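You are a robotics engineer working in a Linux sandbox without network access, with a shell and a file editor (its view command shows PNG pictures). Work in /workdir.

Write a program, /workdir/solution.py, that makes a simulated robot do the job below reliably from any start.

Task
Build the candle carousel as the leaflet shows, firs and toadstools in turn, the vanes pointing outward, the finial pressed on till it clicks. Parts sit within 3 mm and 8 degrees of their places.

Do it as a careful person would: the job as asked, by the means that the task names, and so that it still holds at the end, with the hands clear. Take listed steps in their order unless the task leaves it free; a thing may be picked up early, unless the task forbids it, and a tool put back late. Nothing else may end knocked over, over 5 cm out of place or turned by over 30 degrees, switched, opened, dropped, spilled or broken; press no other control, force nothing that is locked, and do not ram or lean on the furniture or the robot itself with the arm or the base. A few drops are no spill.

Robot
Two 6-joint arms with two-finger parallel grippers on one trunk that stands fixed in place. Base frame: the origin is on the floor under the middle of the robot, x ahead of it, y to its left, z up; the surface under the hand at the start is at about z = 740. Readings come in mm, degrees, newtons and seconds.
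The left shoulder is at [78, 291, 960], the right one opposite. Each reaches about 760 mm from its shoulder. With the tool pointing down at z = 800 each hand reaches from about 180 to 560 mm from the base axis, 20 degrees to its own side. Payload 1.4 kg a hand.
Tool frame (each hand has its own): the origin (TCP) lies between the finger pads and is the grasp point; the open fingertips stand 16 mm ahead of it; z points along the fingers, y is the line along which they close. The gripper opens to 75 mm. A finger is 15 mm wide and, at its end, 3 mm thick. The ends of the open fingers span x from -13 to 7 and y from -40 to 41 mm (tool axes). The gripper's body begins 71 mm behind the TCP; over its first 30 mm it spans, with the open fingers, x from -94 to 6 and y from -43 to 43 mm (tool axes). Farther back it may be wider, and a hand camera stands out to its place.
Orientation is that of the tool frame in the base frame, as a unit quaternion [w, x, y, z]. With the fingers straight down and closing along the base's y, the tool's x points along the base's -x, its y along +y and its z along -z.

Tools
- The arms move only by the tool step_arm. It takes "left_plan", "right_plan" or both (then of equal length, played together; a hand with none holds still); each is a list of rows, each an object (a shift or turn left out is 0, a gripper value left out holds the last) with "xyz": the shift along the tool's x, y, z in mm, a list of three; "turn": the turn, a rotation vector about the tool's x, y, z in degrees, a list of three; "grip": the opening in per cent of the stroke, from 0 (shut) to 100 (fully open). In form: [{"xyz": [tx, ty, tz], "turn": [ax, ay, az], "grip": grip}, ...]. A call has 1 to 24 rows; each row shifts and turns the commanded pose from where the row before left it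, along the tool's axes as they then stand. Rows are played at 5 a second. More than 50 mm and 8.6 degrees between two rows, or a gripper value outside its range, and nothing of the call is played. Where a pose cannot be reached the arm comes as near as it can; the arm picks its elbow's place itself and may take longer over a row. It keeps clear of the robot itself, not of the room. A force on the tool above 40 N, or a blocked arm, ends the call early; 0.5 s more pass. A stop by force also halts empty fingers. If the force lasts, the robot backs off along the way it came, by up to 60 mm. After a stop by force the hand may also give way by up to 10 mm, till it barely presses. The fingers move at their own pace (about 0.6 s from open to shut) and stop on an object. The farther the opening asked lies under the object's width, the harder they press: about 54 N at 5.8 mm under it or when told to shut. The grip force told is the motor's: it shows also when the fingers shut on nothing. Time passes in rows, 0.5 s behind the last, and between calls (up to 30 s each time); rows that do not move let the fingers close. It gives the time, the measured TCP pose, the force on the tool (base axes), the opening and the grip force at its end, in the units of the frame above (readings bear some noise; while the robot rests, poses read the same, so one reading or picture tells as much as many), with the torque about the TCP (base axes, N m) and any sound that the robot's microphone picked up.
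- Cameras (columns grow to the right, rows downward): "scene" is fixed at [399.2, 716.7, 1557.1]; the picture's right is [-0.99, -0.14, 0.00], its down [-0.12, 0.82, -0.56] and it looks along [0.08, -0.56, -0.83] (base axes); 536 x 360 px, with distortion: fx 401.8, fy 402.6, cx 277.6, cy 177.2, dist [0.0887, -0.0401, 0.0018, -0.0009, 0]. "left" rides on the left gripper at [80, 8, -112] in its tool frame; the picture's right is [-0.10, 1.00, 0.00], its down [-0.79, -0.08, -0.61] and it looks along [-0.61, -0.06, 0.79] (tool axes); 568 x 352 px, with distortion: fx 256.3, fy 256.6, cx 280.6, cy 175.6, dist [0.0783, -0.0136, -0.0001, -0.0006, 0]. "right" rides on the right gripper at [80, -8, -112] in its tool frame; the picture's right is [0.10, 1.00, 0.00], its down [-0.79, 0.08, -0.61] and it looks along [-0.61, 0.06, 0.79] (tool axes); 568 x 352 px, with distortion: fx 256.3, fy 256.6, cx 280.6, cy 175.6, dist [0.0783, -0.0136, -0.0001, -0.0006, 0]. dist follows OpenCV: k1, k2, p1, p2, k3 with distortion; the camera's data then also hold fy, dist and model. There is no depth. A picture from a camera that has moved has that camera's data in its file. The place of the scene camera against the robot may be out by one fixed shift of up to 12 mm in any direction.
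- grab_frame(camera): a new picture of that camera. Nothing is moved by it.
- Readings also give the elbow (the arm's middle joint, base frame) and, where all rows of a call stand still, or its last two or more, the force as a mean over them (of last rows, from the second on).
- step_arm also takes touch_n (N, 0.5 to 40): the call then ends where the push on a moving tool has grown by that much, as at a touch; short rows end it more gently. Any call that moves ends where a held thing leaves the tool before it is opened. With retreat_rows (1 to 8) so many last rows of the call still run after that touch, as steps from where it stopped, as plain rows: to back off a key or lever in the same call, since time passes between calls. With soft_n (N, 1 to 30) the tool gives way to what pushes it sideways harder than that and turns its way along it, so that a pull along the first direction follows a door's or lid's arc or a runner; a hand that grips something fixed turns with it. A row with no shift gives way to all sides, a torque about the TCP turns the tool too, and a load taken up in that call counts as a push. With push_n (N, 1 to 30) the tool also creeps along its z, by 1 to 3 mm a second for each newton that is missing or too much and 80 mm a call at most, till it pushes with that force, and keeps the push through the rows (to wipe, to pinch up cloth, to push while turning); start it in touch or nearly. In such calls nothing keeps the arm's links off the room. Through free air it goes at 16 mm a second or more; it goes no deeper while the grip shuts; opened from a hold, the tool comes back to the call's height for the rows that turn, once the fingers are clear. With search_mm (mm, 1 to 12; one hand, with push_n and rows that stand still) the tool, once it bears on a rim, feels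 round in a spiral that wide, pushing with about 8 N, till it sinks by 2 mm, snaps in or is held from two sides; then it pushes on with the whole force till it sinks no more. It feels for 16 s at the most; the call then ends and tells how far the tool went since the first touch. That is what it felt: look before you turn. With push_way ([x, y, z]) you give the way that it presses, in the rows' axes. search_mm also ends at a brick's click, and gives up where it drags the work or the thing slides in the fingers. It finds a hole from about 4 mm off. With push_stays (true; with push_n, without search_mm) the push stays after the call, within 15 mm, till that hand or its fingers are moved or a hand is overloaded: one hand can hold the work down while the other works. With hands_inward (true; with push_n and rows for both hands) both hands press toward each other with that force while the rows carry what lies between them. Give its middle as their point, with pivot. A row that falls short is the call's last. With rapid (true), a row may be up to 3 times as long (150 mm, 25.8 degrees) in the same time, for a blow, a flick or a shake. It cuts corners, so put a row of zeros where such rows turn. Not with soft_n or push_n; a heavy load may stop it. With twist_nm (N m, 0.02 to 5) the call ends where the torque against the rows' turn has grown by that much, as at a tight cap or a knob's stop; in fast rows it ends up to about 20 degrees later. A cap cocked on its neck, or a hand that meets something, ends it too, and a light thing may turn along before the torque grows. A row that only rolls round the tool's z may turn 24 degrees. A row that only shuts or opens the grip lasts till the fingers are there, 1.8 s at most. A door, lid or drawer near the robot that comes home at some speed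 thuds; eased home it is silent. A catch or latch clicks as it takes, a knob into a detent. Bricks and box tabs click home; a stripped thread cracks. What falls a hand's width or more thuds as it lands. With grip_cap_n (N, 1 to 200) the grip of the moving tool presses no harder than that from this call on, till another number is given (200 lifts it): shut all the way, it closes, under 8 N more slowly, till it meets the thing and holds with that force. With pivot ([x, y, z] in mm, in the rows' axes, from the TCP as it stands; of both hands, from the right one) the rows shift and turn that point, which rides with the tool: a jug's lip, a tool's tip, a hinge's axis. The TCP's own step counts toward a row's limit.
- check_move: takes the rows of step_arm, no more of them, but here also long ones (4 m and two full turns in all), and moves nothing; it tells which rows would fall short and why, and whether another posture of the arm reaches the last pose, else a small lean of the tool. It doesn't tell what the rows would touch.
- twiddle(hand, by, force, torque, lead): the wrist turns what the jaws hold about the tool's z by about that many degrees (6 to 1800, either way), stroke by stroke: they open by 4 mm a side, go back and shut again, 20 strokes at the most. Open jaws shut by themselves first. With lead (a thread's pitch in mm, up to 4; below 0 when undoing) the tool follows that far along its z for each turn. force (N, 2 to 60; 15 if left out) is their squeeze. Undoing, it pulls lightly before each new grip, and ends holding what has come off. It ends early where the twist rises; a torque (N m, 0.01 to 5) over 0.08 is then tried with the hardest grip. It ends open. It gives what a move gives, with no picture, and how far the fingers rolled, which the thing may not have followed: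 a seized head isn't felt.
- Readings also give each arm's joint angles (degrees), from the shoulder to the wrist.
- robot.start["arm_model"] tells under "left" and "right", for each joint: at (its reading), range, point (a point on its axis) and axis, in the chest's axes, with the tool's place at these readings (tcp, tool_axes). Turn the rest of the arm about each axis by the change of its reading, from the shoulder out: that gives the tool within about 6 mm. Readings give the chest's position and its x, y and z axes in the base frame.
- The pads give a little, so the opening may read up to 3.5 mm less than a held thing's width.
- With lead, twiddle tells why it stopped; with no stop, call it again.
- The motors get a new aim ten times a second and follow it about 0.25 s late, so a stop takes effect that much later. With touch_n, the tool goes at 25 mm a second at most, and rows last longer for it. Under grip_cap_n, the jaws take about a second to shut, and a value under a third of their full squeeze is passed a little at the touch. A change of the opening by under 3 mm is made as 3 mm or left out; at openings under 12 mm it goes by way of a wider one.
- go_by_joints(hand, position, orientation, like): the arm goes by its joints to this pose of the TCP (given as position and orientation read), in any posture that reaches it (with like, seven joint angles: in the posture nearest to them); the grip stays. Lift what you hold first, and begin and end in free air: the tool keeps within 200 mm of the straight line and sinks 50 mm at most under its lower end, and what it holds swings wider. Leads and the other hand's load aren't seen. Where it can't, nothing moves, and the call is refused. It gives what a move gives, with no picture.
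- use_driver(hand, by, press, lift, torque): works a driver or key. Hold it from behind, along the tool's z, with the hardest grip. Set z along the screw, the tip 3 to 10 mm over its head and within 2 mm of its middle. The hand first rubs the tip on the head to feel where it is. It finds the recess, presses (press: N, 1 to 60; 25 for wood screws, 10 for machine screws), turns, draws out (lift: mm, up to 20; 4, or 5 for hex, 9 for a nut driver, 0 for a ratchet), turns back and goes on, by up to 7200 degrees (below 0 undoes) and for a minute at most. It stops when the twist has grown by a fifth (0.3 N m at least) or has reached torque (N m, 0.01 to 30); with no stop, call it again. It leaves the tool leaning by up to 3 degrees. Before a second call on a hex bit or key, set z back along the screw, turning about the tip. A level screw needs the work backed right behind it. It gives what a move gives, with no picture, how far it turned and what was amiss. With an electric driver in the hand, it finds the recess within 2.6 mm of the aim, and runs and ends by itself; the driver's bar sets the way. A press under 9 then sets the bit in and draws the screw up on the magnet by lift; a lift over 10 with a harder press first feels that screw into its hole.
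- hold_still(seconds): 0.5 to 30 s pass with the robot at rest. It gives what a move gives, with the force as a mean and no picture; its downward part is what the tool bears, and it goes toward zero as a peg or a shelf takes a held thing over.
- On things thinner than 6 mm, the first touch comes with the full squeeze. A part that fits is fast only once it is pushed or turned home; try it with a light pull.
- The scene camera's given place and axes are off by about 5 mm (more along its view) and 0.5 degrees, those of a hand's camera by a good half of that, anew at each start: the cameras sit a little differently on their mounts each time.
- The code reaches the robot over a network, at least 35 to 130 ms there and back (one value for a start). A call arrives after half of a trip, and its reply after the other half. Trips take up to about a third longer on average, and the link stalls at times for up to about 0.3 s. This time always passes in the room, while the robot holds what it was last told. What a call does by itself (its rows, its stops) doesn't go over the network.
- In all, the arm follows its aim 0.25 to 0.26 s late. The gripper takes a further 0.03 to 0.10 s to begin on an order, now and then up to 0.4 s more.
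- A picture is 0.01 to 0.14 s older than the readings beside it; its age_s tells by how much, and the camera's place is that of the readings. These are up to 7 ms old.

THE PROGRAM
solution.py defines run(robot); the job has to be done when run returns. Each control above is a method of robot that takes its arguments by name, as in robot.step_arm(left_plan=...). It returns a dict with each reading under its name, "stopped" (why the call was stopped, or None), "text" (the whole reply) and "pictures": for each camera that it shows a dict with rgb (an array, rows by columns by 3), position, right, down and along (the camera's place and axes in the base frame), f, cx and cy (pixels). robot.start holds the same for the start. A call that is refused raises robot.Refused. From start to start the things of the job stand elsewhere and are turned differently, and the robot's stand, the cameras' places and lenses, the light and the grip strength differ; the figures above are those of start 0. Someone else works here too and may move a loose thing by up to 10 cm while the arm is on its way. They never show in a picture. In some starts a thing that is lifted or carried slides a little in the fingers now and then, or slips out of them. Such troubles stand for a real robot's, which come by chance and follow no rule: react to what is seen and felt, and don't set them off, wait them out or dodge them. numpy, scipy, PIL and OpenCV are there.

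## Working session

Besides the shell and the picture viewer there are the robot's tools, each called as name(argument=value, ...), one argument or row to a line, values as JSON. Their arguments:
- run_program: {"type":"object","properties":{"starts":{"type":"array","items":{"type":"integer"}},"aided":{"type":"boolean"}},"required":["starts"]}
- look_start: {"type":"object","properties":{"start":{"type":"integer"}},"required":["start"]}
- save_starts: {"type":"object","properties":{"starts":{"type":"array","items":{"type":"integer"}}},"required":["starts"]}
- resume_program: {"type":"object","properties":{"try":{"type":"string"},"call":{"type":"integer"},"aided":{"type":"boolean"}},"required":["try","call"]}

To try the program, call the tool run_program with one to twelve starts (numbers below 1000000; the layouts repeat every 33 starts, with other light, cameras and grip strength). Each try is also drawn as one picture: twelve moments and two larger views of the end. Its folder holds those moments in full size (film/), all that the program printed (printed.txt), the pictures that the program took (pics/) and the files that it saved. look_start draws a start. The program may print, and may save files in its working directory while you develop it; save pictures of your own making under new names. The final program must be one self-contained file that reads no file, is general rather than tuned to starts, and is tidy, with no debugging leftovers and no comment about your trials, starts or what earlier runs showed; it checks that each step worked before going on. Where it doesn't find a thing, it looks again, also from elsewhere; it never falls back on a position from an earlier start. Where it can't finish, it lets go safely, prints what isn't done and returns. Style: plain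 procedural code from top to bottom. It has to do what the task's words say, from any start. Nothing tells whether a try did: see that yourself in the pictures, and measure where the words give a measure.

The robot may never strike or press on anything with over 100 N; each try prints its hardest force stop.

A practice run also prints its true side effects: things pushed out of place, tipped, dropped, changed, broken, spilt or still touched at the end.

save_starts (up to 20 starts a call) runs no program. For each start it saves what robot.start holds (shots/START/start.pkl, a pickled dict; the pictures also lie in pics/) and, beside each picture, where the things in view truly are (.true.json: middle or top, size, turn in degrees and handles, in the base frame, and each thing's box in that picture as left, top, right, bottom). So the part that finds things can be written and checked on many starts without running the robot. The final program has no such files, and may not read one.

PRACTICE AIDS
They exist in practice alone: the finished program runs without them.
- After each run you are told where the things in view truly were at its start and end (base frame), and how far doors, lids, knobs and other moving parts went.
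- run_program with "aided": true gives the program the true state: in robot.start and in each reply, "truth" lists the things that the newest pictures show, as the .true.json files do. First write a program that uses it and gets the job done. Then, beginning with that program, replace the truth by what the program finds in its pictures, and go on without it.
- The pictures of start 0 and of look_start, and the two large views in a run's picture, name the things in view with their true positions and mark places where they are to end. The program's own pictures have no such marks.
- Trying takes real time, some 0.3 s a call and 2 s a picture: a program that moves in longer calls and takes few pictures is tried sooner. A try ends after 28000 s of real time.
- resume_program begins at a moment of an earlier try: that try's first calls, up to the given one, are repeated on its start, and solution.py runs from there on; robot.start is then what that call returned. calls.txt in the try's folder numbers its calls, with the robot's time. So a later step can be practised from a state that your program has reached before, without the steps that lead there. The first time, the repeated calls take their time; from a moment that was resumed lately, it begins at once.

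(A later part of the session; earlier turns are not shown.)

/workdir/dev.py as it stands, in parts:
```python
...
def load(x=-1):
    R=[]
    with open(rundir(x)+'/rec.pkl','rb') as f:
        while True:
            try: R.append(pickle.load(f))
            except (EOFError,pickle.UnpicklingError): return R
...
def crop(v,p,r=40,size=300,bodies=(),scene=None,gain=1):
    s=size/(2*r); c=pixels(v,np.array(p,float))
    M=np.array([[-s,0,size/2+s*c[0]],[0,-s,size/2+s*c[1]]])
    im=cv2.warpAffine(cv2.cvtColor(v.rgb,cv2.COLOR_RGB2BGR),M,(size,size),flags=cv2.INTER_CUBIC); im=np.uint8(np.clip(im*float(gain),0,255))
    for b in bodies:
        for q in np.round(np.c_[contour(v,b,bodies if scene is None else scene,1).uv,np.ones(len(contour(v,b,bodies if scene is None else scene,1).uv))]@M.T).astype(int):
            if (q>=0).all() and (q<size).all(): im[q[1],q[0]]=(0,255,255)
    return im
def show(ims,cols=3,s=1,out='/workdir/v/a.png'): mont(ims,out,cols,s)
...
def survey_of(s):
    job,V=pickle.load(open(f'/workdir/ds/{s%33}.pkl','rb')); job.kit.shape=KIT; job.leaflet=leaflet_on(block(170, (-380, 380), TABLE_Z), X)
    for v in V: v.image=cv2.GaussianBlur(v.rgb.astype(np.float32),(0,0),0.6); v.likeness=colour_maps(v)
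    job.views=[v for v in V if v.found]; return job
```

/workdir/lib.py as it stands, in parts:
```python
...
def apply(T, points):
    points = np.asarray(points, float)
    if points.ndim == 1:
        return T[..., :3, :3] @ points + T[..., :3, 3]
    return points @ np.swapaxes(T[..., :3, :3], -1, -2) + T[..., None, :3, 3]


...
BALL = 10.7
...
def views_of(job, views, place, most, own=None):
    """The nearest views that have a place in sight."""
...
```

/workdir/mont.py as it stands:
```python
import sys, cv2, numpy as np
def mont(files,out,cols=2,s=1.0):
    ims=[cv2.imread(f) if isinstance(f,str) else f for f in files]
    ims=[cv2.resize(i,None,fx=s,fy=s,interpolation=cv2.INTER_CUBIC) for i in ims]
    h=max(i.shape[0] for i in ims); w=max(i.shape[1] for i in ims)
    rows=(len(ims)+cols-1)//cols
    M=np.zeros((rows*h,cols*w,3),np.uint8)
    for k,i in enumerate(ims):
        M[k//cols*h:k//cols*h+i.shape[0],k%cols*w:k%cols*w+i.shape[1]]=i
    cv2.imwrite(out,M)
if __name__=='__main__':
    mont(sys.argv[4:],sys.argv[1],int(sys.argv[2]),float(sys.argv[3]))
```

```bash
cd /workdir && cat exp.py dev.py solution.py
```

```text
from dev import *
import lib
LOG=open('log.txt','w') if '/runs/' in os.getcwd() else sys.stdout
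def P(*a):
    print(*a,file=LOG); LOG.flush()
def begin(robot,s,replay=None,upto=None):
    R=Rec(robot,replay,upto); job=new_job(R); job.views=[]
    for h in job.hands: follow(job,h,[REST*(h.side,1,1,1,1,1)])
    for h in job.hands:
        job.views+=[find_kit(job,h)]+survey(job,h); rest(job,h)
    job.parts=truth_parts(layout_truth(s))
    for p in job.parts:
        fit([(v,p) for v in job.views],[loose(p,spread((2,2,.5),(2,2,20 if p.kind in('turntable','hub') else 2)))],[job.kit,*job.parts],(3,2,1.2)); p.views=list(job.views); p.built=False
    return R,job
N=[0]
def save(ims,cols=None):
    N[0]+=1; show(ims,cols or len(ims),1,f'dbg{N[0]:02d}.png' if LOG is not sys.stdout else '/workdir/v/a.png')
def scene(job): return [job.kit,*job.parts]
def pick(job,hand,part,grasp,lift=40):
    set_grip(job,hand,grasp.width+OPENING)
    ok=travel(job,hand,joints_for(hand,world(part)@grasp.T@at(0,0,-BACK_OFF))); assert ok
    v=look(job,hand); T=part.T.copy()
    l,_=fit([(x,part) for x in part.views+[v]],[loose(part,spread(1,1))],scene(job),(2,1.2))
    goal=world(part)@grasp.T; glide(job,hand,goal); e=offset(tool_pose(hand),goal)
    if norm(e[:3])>1.5: glide(job,hand,goal)
    P('pick',part.kind,describe(grasp),'moved',offset(T,part.T)[:3],'err',e[:3],offset(tool_pose(hand),goal)[:3])
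    set_grip(job,hand,0)
    G=inv(tool_pose(hand))@world(part); G[1,3]-=apply(G,apply(grasp.T,(0,0,0)))[1]
    part.T,part.parent,hand.held=G,hand.tool,part; g=hand.gap
    glide(job,hand,at(0,0,lift)@tool_pose(hand),4); P('  gap',g,hand.gap,'force',hand.force)
def helper(job,hand,target,pts):
    b=other(job,hand); poses=view_poses(b,target,(190,230,280,340)); own=unit(target-apply(tool_pose(hand),hand.mount[:3,3]))
    cost=60*abs(poses.ways@own)+.2*poses.distance+20*poses.across+.5*abs(angle(poses.ways,-UP)-60)
    return go_and_look(job,b,poses,cost,pts,[hand.held])
def stereo(job,hand,fixtures=(),prior=(1.5,3),pic=None):
    part=hand.held; V=[look(job,hand),look(job,other(job,hand))]; T=part.T.copy()
    U=[loose(v.tool,v.doubt) for v in V]+[loose(part,spread(*prior),apply(inv(part.T),(0,0,0)))]+[loose(f,spread(1,(2,2,8))) for f in fixtures]
    l,W=fit([(v,b) for v in V for b in(part,*fixtures)],U,scene(job),(4,2,1.2))
    hand.fix=inv(modelled_pose(hand,hand.q,hand.errors))@hand.tool.T
    if pic is not None: save([crop(v,pic,50,400,[job.kit,part,*fixtures],scene(job)) for v in V]+[crop(v,pic,50,400) for v in V])
    return V,[round(agreement([x for x in l if x.view is v],part)[0],2) for v in V],offset(T,part.T,apply(inv(T),(0,0,0)))
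def resync(job,hand,lift=0):
    T=hand.foot@links(joints_for(hand,at(0,0,lift)@tool_pose(hand)))[-1]
    record(job,job.robot.go_by_joints(hand=hand.name,position=T[:3,3].tolist(),orientation=np.roll(Rotation.from_matrix(T[:3,:3]).as_quat(),1).tolist())); hand.aim=solve_joints(inv(hand.foot)@T)
def odd(r): return [l for l in r['text'].split('\n') if not l.startswith(('time_s','left_','right_','chest','left joints','right joints'))]
def family(job,f): return [p for p in job.parts if p.parent is f]
def find_spin(job,views,body,period):
    T=body.T.copy(); sc=[]
    for a in np.arange(0,period,4):
        body.T=T@spin(a); l,_=fit([(v,body) for v in views],[],scene(job),(2,))
        sc.append(sum(x.match[x.left==DARK].sum() for x in l))
    body.T=T@spin(4*np.argmax(sc)); return 4*np.argmax(sc),round(max(sc),1),round(np.median(sc),1)
def line_up(job,hand,goal,height,fixtures,mouths,tol=.7,extra=3,amp=4.2):
    part=hand.held
    def wanted(up): return joints_for(hand,at(0,0,up)@world(goal)@inv(part.T))
    low,high=wanted(height),wanted(height+9)
    path=np.r_[[high],shaken(np.tile(high,(18,1)),amp,1),[high],high+np.array([.3,.7,1])[:,None]*(low-high)+LAG*np.clip((low-high)/.15,-1,1)]
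    path+=wanted(height+extra)-low
    msg=''
    for i in range(7):
        play(job,hand,path); m=stereo(job,hand,fixtures,prior=(.7,1))
        miss=apply(world(part),mouths)-apply(at(0,0,height)@world(goal),mouths); o=offset(world(goal),world(part))[3:]
        msg+=f' {miss.ravel().round(1)}'
        if norm(miss[:,:2]).max()<tol and -1.5<miss[0,2]<2: break
        path+=(wanted(height)-hand.q)*(1,.8,.5,.4,.35,.3,.3)[i]
    P('   tries',msg,m[1])
def sink(job,hand,mm,rows,shake=0):
    d=joints_for(hand,at(0,0,-mm)@tool_pose(hand))-hand.q
    path=hand.aim+np.linspace(0,1,rows+1)[1:,None]*d
    play(job,hand,shaken(path,shake,shake)); hand.aim=hand.aim
    if shake: play(job,hand,shaken(np.tile(path[-1],(8,1)),shake,0))
def install(job,kind,goals,depth,fixtures=(),mouths=[(0,0,0)],period=None,part=None,plan=None,release=True):
    t=time.time(); part=part or [p for p in job.parts if p.kind==kind and not p.built][0]; mouths=np.array(mouths,float)
    pl=plan or plan_direct(job,part,goals); h=pl.hand; rest(job,other(job,h)); pick(job,h,part,pl.grasp)
    v=look(job,h); T0=part.T.copy(); l,_=fit([(v,part)],[loose(part,spread(1.5,3),apply(inv(part.T),(0,0,0)))],scene(job),(4,2,1.2)); P('  inhand',round(agreement(l)[0],2),offset(T0,part.T,apply(inv(T0),(0,0,0))))
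    c,g,T=best_place(h,kind,Bag(T=inv(part.T),width=pl.grasp.width),goals,surroundings(job,h,partner=False))
    if g is None: c,g,T=best_place(h,kind,pl.grasp,goals,surroundings(job,h,partner=False)); P('  nominal grasp used')
    set_world(g,T)
    assert travel(job,h,joints_for(h,at(0,0,depth+22)@T@inv(part.T)))
    tgt=apply(T,mouths[0])+(depth+8)*UP
    assert helper(job,h,tgt,np.r_[tgt+ring(5,4,-5),tgt+ring(5,4,20)]) is not None
    m=stereo(job,h,fixtures,pic=tgt); P('  stereo',m[1:])
    if period: P('  spin',find_spin(job,m[0],fixtures[0],period))
    for k in range(3):
        line_up(job,h,g,depth+2,fixtures,mouths,extra=3)
        sink(job,h,7,2); z=offset(world(g),world(part)); P('  first',z[:3],h.force)
        if z[2]<depth-1.2: break
        glide(job,h,at(0,0,8)@tool_pose(h))
    sink(job,h,z[2]+8,8,1.8); P('  second',offset(world(g),world(part))[:3],h.force,odd(job.robot.log[-1][2]))
    m=stereo(job,h,fixtures,prior=(.7,1),pic=tgt-depth*UP); P('  seated',m[1],offset(world(g),world(part)))
    if release: let_go(job,h,g,pl.grasp.width,fixtures)
    goals[:]=[x for x in goals if x is not g]; P('  time',round(time.time()-t),len(job.robot.log)); return part,h,g
def let_go(job,h,g,width,fixtures):
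    part=h.held
    play(job,h,[h.q]); set_grip(job,h,width+9); W=world(part); part.parent=g.parent; set_world(part,W); h.held=None; part.built=True
    glide(job,h,tool_pose(h)@at(0,0,-BACK_OFF),5)
    V=[look(job,x) for x in job.hands]
    l,_=fit([(v,b) for v in V for b in(part,*fixtures)],[loose(part,spread(1,2))]+[loose(f,spread(1,(2,2,8))) for f in fixtures],scene(job),(4,2,1.2)); P('  left',round(agreement(l,part)[0],2),offset(world(g),world(part)),[offset(np.eye(4),f.T) for f in fixtures])
    return V
def ckpt(job,name=None,**more):
    r=job.robot; job.robot=None; n=len(r.log)+getattr(job,'base',0)
    pickle.dump((job,n,more),open(name or f'ck{n:04d}.pkl','wb')); job.robot=r; return n
def restore(robot,f):
    job,n,more=pickle.load(open(f,'rb')); job.base=n; job.robot=Rec(robot)
    for p in job.parts: p.shape=SHAPES[p.kind]
    job.kit.shape=KIT
    return job,Bag(**more)

def hold_over(job,part,goals,height,tgt_local=(0,0,0),fixtures=()):
    pl=plan_direct(job,part,goals); h=pl.hand; rest(job,other(job,h)); pick(job,h,part,pl.grasp)
    v=look(job,h); T0=part.T.copy(); l,_=fit([(v,part)],[loose(part,spread(1.5,3),apply(inv(part.T),(0,0,0)))],scene(job),(4,2,1.2)); P('  inhand',round(agreement(l)[0],2),offset(T0,part.T,apply(inv(T0),(0,0,0))))
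    c,g,T=best_place(h,part.kind,pl.grasp,goals,surroundings(job,h,partner=False)); set_world(g,T)
    assert travel(job,h,joints_for(h,at(0,0,height+20)@T@inv(part.T)))
    tgt=apply(T,tgt_local)+(height+8)*UP
    assert helper(job,h,tgt,np.r_[tgt+ring(5,4,-5),tgt+ring(5,4,20)]) is not None
    m=stereo(job,h,fixtures,pic=tgt); P('  stereo',m[1:]); return pl,h,g,tgt
"""Development helpers: recording, replaying, drawing."""
import pickle,glob,os,time,sys,json
import lib
from lib import *
from mont import mont
np.set_printoptions(precision=2,suppress=True,linewidth=170)
class Rec:
    """Wraps a robot (or replays a record first) and logs all calls."""
    def __init__(s,robot=None,replay=None,upto=None,out='rec.pkl'):
        s.robot=robot; s.log=[]; s.old=[]; s.t=0
        if replay:
            R=load(replay); s.start=R[0]; s.old=R[1:][:upto]
        else: s.start=robot.start
        s.f=open(out,'wb') if robot else None
        if s.f: pickle.dump(s.start,s.f)
        s.Refused=robot.Refused if robot else type('Refused',(Exception,),{})
    def __getattr__(s,name):
        def call(**kw):
            n=len(s.log)
            if n<len(s.old):
                nm,k,r=s.old[n]
                if nm!=name: raise EOFError(f'replay diverged at {n}: {nm} vs {name}')
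            elif s.robot is None: raise EOFError('end of record')
            else:
                t=time.time()
                try: r=getattr(s.robot,name)(**kw)
                except s.Refused as e: r=('refused',str(e))
                s.t+=time.time()-t
            s.log.append((name,kw,r))
            if s.f: pickle.dump(s.log[-1],s.f); s.f.flush()
            if isinstance(r,tuple): raise s.Refused(r[1])
            return r
        return call
def rundir(x):
    if isinstance(x,str) and os.path.isdir(x): return x
    D=sorted(glob.glob('/workdir/runs/*_start*'),key=lambda s:int(os.path.basename(s).split('_')[0]))
    return D[x] if x<0 else [d for d in D if int(os.path.basename(d).split('_')[0])==x][0]
def load(x=-1):
    R=[]
    with open(rundir(x)+'/rec.pkl','rb') as f:
        while True:
            try: R.append(pickle.load(f))
            except (EOFError,pickle.UnpicklingError): return R
def draw(v,bodies,scene=None,s=2,col=(0,255,255),img=None,flip=True):
    im=cv2.resize(cv2.cvtColor(v.rgb,cv2.COLOR_RGB2BGR),None,fx=s,fy=s,interpolation=cv2.INTER_CUBIC) if img is None else img
    for b in bodies:
        c=contour(v,b,bodies if scene is None else scene,3/s)
        for p in np.round((c.uv+.5)*s-.5).astype(int): im[p[1],p[0]]=col
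    return im[::-1,::-1].copy() if flip else im
def crop(v,p,r=40,size=300,bodies=(),scene=None,gain=1):
    s=size/(2*r); c=pixels(v,np.array(p,float))
    M=np.array([[-s,0,size/2+s*c[0]],[0,-s,size/2+s*c[1]]])
    im=cv2.warpAffine(cv2.cvtColor(v.rgb,cv2.COLOR_RGB2BGR),M,(size,size),flags=cv2.INTER_CUBIC); im=np.uint8(np.clip(im*float(gain),0,255))
    for b in bodies:
        for q in np.round(np.c_[contour(v,b,bodies if scene is None else scene,1).uv,np.ones(len(contour(v,b,bodies if scene is None else scene,1).uv))]@M.T).astype(int):
            if (q>=0).all() and (q<size).all(): im[q[1],q[0]]=(0,255,255)
    return im
def show(ims,cols=3,s=1,out='/workdir/v/a.png'): mont(ims,out,cols,s)
def replay_survey(x):
    R=Rec(replay=rundir(x)); job=new_job(R); V=[]
    for name,kw,r in R.old:
        if name=='step_arm': record(job,r)
        elif name=='grab_frame':
            job.robot=Bag(grab_frame=lambda camera:r); v=look(job,job.hands[kw['camera']=='right']); v.truth=r.get('truth'); V.append(v)
    return job,V
KINDS={'spindle turntable':'turntable','fir figure':'fir','toadstool figure':'toadstool','turned pillar':'pillar','top beam':'beam','small candle':'candle','fan hub':'hub','fan vane':'vane','glitter finial':'finial'}
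def kit_true(truth):
    c=sorted([t['centre'] for t in truth if t['name']=='small candle'],key=lambda c:c[1]); c=np.array(c); d=c[-1]-c[0]
    return frame((*c.mean(0)[:2],749))@spin(np.degrees(np.arctan2(-d[0],d[1])))@at(163.3,0)
def truth_parts(truth,K=None):
    K=kit_true(truth) if K is None else K; P=[]
    for t in truth:
        k=KINDS[t['name']]; sh=SHAPES[k]
        P.append(node(inv(K)@frame(t['centre'])@spin(t['yaw'])@frame(-sh.middle),shape=sh,kind=k,steady=False,tilt=t['tilt'],views=[]))
    return P
def layout_truth(s):
    T={}
    for c in ['scene','left','right']:
        for t in json.load(open(f'/workdir/shots/{s%33}/pics/000_{c}.true.json'))['things']: T[(t['name'],tuple(t['centre']))]=t
    return list(T.values())
def fake_job(s):
    st=pickle.load(open(f'/workdir/shots/{s}/start.pkl','rb')); job=new_job(Bag(start=st)); tr=layout_truth(s); K=kit_true(tr)
    job.parts=truth_parts(tr); job.stand.T=inv(K); job.leaflet=leaflet_on(block(200, (-380, 380), TABLE_Z), X)
    for h in job.hands: h.origin=inv(K)@h.foot; h.q=h.aim=REST*(h.side,1,1,1,1,1)
    return job
def describe(g): 
    z=g.T[:3,2]; return f'at{apply(g.T,(0,0,0))} w{g.width} tilt{angle(z,-UP):.0f}'
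def motions(x):
    """(hand, aims of the rows, reading before, reading after) of each step_arm call"""
    R=load(x); job=new_job(Bag(start=R[0])); aim={h.name:links(h.q)[-1] for h in job.hands}; out=[]
    for name,kw,r in R[1:]:
        if name!='step_arm' or isinstance(r,tuple): continue
        for h in job.hands:
            if h.name+'_plan' in kw:
                P=[aim[h.name]]
                for row in kw[h.name+'_plan']: P.append(P[-1]@frame(row.get('xyz',(0,0,0)))@turn(row.get('turn',(0,0,0))))
                aim[h.name]=P[-1]; q=h.q; record(job,r); out.append((h.name,solve_joints(np.array(P)),q,h.q))
    return out
def cache_survey(d):
    s=int(d.split('start')[-1]); job,V=replay_survey(d); job.robot=None
    for v in V: v.image=None; v.likeness=None
    pickle.dump((job,V),open(f'/workdir/ds/{s%33}.pkl','wb'))
def survey_of(s):
    job,V=pickle.load(open(f'/workdir/ds/{s%33}.pkl','rb')); job.kit.shape=KIT; job.leaflet=leaflet_on(block(170, (-380, 380), TABLE_Z), X)
    for v in V: v.image=cv2.GaussianBlur(v.rgb.astype(np.float32),(0,0),0.6); v.likeness=colour_maps(v)
    job.views=[v for v in V if v.found]; return job
import sys; sys.path.insert(0,'/workdir')
from exp import *
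def run(robot):
    R=Rec(robot); job=new_job(R); job.views=[]
    for h in job.hands: follow(job,h,[REST*(h.side,1,1,1,1,1)])
    for h in job.hands:
        job.views+=[find_kit(job,h)]+survey(job,h); rest(job,h)
    P(len(job.views),[round(float(v.match),2) for v in job.views])
```

```bash
cd /workdir && ls runs/017_start27 | head -30; ls old; cat runs/017_start27/solution.py 2>/dev/null | head -60; cat runs/017_start27/log.txt | head -40; cat td.py build.sh ll.sh
```

```text
calls.txt
ck0561.pkl
ck0608.pkl
dbg01.png
dbg02.png
dbg03.png
dbg04.png
dbg05.png
dbg06.png
film
film.png
log.txt
pics
printed.txt
rec.pkl
solution.py
t1.py
t2.py
t3.py
t4.py
t5.py
t6.py
t7.py
t8.py
import sys; sys.path.insert(0,'/workdir')
from exp import *
def run(robot):
    job,_=restore(robot,'/workdir/ck16.pkl'); get=lambda k:[p for p in job.parts if p.kind==k]
    tt=get('turntable')[0]; b=get('beam')[0]; b.T=at(*b.T[:2,3])@spin(np.degrees(np.arctan2(b.T[1,0],b.T[0,0]))); b.views=[]
    fx=[tt,*get('pillar')]; M=np.array([(0,0,0),(68,0,0),(-68,0,0.)])
    pl,h,g,tgt=hold_over(job,b,[node(at(0,0,112.4)@spin(90),lift=55)],45.4,fixtures=fx)
    line_up(job,h,g,47.4,fx,M)
    sink(job,h,7,2); P('first',offset(world(g),world(b)),h.force)
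    glide(job,h,at(0,0,19)@world(g)@inv(b.T),4); m=stereo(job,h,fx,pic=tgt-35*UP); P('down',m[1],offset(world(g),world(b)),h.force,[offset(np.eye(4),f.T) for f in fx])
    line_up(job,h,g,14.1,fx,M,amp=3,extra=1); P([offset(np.eye(4),f.T) for f in fx])
    sink(job,h,7,2); z=offset(world(g),world(b)); P('first',z,h.force)
    sink(job,h,z[2]+8,8,1.8); P('  second',offset(world(g),world(b)),h.force,odd(job.robot.log[-1][2]))
    m=stereo(job,h,fx,prior=(.7,1),pic=tgt-45*UP); P('  seated',m[1],offset(world(g),world(b)))
    let_go(job,h,g,18,fx); P('ck',ckpt(job))
    u=get('hub')[0]
    pl,h,g,tgt=hold_over(job,u,[node(at(0,0,157.8-15),lift=25)],15,fixtures=[tt])
    line_up(job,h,g,17,[tt],M[:1]); m=stereo(job,h,[tt],pic=tgt)
    for i in range(4):
        sink(job,h,7,2); P('first',offset(world(g),world(u)),h.force)
    sink(job,h,8,8,1.8); P('  second',offset(world(g),world(u)),h.force,odd(job.robot.log[-1][2]))
    m=stereo(job,h,[tt],prior=(.7,1),pic=tgt); P('  seated',m[1],offset(world(g),world(u)))
    let_go(job,h,g,12,[tt]); rest(job,h)
    r=job.hands[1]; poses=view_poses(r,np.array([-120,-380,0.]),(230,260)); v=go_and_look(job,r,poses,angle(poses.ways,-UP)+30*poses.across,np.array([[-120,-380,30.]]))
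    P([t for t in job.robot.log[-1][2]['truth'] if 'finial' in t['name'] or 'vane' in t['name']]); P('ck',ckpt(job,v=v))
pick beam at[25. -0. 15.] w18 tilt0 moved [-0.96 -0.34  0.19] err [ 1.99  4.01 -1.24] [ 1.76  4.22 -1.18]
  gap 16.9 16.9 force [-0.6  0.6 -1.6]
  inhand 0.9 [ 0.54 -0.07 -0.06  0.34  0.05  0.  ]
  stereo ([np.float64(0.85), np.float64(0.89)], array([-0.05,  0.07,  0.01,  0.17,  0.07,  0.09]))
   tries  [-1.4 -5.6 -1.4 -0.9 -5.6 -0.9 -1.8 -5.6 -1.9] [0.8 0.2 3.4 0.5 0.2 3.2 1.  0.2 3.5] [ 0.  -0.  -1.2 -0.  -0.  -1.3  0.  -0.  -1.2] [np.float64(0.85), np.float64(0.8)]
first [-0.49  0.45 37.93  0.16  0.1  -0.05] [-0.3 -0.8  0.1]
down [np.float64(0.86), np.float64(0.82)] [ 1.31 -2.95 17.8   0.22 -1.26  0.08] [-1.5  0.3  0.9] [array([  0.11,  -0.16,   7.68,   0.5 ,   0.72, -56.81]), array([   0.57,   67.98,    5.51,    0.35,   -0.15, -128.33]), array([  -0.24,  -68.47,    4.92,   -0.2 ,   -0.17, -139.95])]
   tries  [-0.8 -3.8 -1.7 -0.9 -3.8 -1.6 -0.7 -3.8 -1.8] [ 0.3 -1.6  0.9  0.6 -1.6  0.7 -0.  -1.6  1.1] [ 1.1 -0.5  1.   1.  -0.5  0.8  1.2 -0.5  1.1] [-1.2  0.3 -3.3 -1.3  0.3 -3.1 -1.   0.3 -3.4] [0.8 0.3 1.3 0.6 0.3 1.3 0.9 0.3 1.4] [ 0.2  0.8 -1.4  0.1  0.8 -1.4  0.2  0.8 -1.4] [-1.2  0.7 -1.1 -1.1  0.7 -1.1 -1.2  0.7 -1.2] [np.float64(0.87), np.float64(0.83)]
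[array([  0.16,  -0.31,   7.26,  -0.39,  -0.41, -57.09]), array([   0.44,   68.03,    5.21,    0.08,   -0.25, -129.24]), array([  -0.29,  -68.49,    4.71,    0.36,   -0.19, -139.94])]
first [-0.57 -0.42  6.51 -0.01 -0.21 -0.06] [-0.5 -0.2  0.7]
  second [ 0.44  0.49 -0.5   0.24 -0.78 -0.01] [-0.8  0.9  5. ] []
  seated [np.float64(0.85), np.float64(0.82)] [ 0.06  0.4   0.45  0.13 -0.89 -0.17]
  left 0.85 [ 0.64 -0.28  0.61  0.34 -0.13 -0.11] [array([  0.14,  -0.43,   7.25,  -0.01,   0.17, -58.77]), array([   0.21,   67.96,    4.77,   -0.34,    0.34, -124.4 ]), array([  -0.27,  -68.48,    4.34,   -0.17,    0.27, -139.83])]
ck 561
pick hub at[-2.36  0.42 39.58] w12 tilt20 moved [ 0.01 -0.08  0.06] err [ 1.73  0.61 -1.99] [-1.74  2.9  -2.53]
  gap 12.0 12.0 force [-0.2  0.7 -1.6]
  inhand 0.83 [-0.28 -0.28 -0.23 -0.53  0.22  0.22]
  stereo ([np.float64(0.77), np.float64(0.83)], array([-0.07, -0.09,  0.24, -0.12,  0.01,  0.01]))
   tries  [ 2.5 -3.8 -2.3] [-1.3  1.5  3.1] [-0.3  0.1 -2.5] [-0.6  1.1 -2.5] [-0.5  0.2  1.8] [np.float64(0.76), np.float64(0.82)]
first [ 1.57 -1.63 14.84 -0.26 -0.38 -0.43] [ 0.8 -1.7  3.4]
first [ 3.73 -3.26 14.13 -0.85 -1.2  -0.43] [ 1.9 -0.9  5.6]
first [-0.04 -0.08  4.73 -0.49 -0.7  -0.37] [-0.2  0.5  1.1]
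first [-0.59 -0.15 -4.65 -0.28 -0.38 -0.32] [-2.4  1.5  0.4]
  second [ 2.85 -2.77 -6.06 -1.02 -1.76 -0.25] [-2.   0.7  2.7] []
  seated [np.float64(0.78), np.float64(0.84)] [ 3.5  -1.96 -5.06 -0.68 -1.34 -0.18]
  left 0.76 [ 0.47  0.37 -5.39 -0.47 -0.54 -0.26] [array([ -0.33,   0.44,   8.65,  -0.19,   0.76, -62.37])]
[{'name': 'fan vane', 'centre': [374.0, -134.0, 764.0], 'size': [81.0, 33.0, 27.0], 'yaw': -90.0, 'tilt': 3, 'foot_top_z': [748.0, 779.0]}, {'name': 'fan vane', 'centre': [440.0, -134.0, 764.0], 'size': [81.0, 33.0, 27.0], 'yaw': -90.0, 'tilt': 3, 'foot_top_z': [748.0, 779.0]}, {'name': 'fan vane', 'centre': [599.0, -99.0, 750.0], 'size': [81.0, 33.0, 27.0], 'yaw': -65.0, 'tilt': 155, 'foot_top_z': [727.0, 774.0]}]
ck 608
from dev import *
verbose='-v' in sys.argv
for s in [int(a) for a in sys.argv[1:] if a!='-v']:
    job=survey_of(s); t=time.time(); L=[]
    lib.DEBUG=lambda k,a,p:L.append((k,a,p))
    find_parts(job,job.views); out=f'{s}: {time.time()-t:.0f}s tries {len(L)} missing '+str([k for k in COUNTS if missing(job,k)])
    for q in truth_parts(layout_truth(s)):
        c=apply(q.T,q.shape.middle); m=[p for p in job.parts if p.kind==q.kind]
        if not m: continue
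        p=min(m,key=lambda p:norm(apply(p.T,p.shape.middle)-c)); d=apply(p.T,p.shape.middle)-c; tl=angle(p.T[:3,2],UP)
        if q.kind=='beam': tl=min(tl,180-tl)
        if norm(d)>2.5 or abs(tl-q.tilt)>4: out+=f' [{q.kind} {c.round()} d{d.round(1)} tilt {tl:.0f}/{q.tilt}]'
    out+=' low '+' '.join(f'{p.kind}{p.match:.2f}' for p in job.parts if p.match<.56)
    F=[(round(float(p.match),2),k) for k,a,p in L if p is not None and not any(x.kind==k and difference(k,x.T,p.T)<12 for x in job.parts)]
    print(out,'leaf',job.feet[[0,-1],:2].round().tolist() if hasattr(job,'feet') else None,'false',sorted(F)[-1:],flush=True)
    if verbose:
        for k,a,p in L: print('   ',k,a.round(),p and (round(float(p.match),2),len(p.views),apply(p.T,p.shape.middle).round(),round(angle(p.T[:3,2],UP))))
    pickle.dump([(p.kind,p.T,p.match) for p in job.parts],open(f'ds/p{s}.pkl','wb'))
#!/bin/bash
cat /workdir/src/[a-z]_*.py > /workdir/lib.py
#!/bin/bash
# prints the log of the last run and makes a montage of its debug pictures
d=$(ls -d /workdir/runs/*_start* | sort | tail -1); echo $d; sed 's/np.float64//g; s/array//g' $d/log.txt | tail -n ${1:-200}
python3 - <<EOG
import glob,sys; sys.path.insert(0,'/workdir')
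from mont import mont
f=sorted(glob.glob('$d/dbg*.png'))${2:-}
if f: mont(f,'/workdir/v/a.png',1,1)
EOG
```

```bash
cd /workdir && export OMP_NUM_THREADS=1 OPENBLAS_NUM_THREADS=1 && cat > t3.py <<'E'
from dev import *
ims=[]
for s in (29,3,16):
    job=survey_of(s); P=[T for k,T,m in pickle.load(open(f'ds/p{s}.pkl','rb')) if k=='finial'][0]
    c=apply(P,(0,0,BALL)); print(s,c)
    for v in views_of(job,job.views,c,5): ims.append(crop(v,c,16,160))
    while len(ims)%5: ims.append(ims[-1]*0)
show(ims,5)
E
python3 t3.py
```

```text
29 [   5.74 -445.3     1.72]
3 [   7.37 -412.05    2.09]
16 [-223.32 -272.33    1.73]
```

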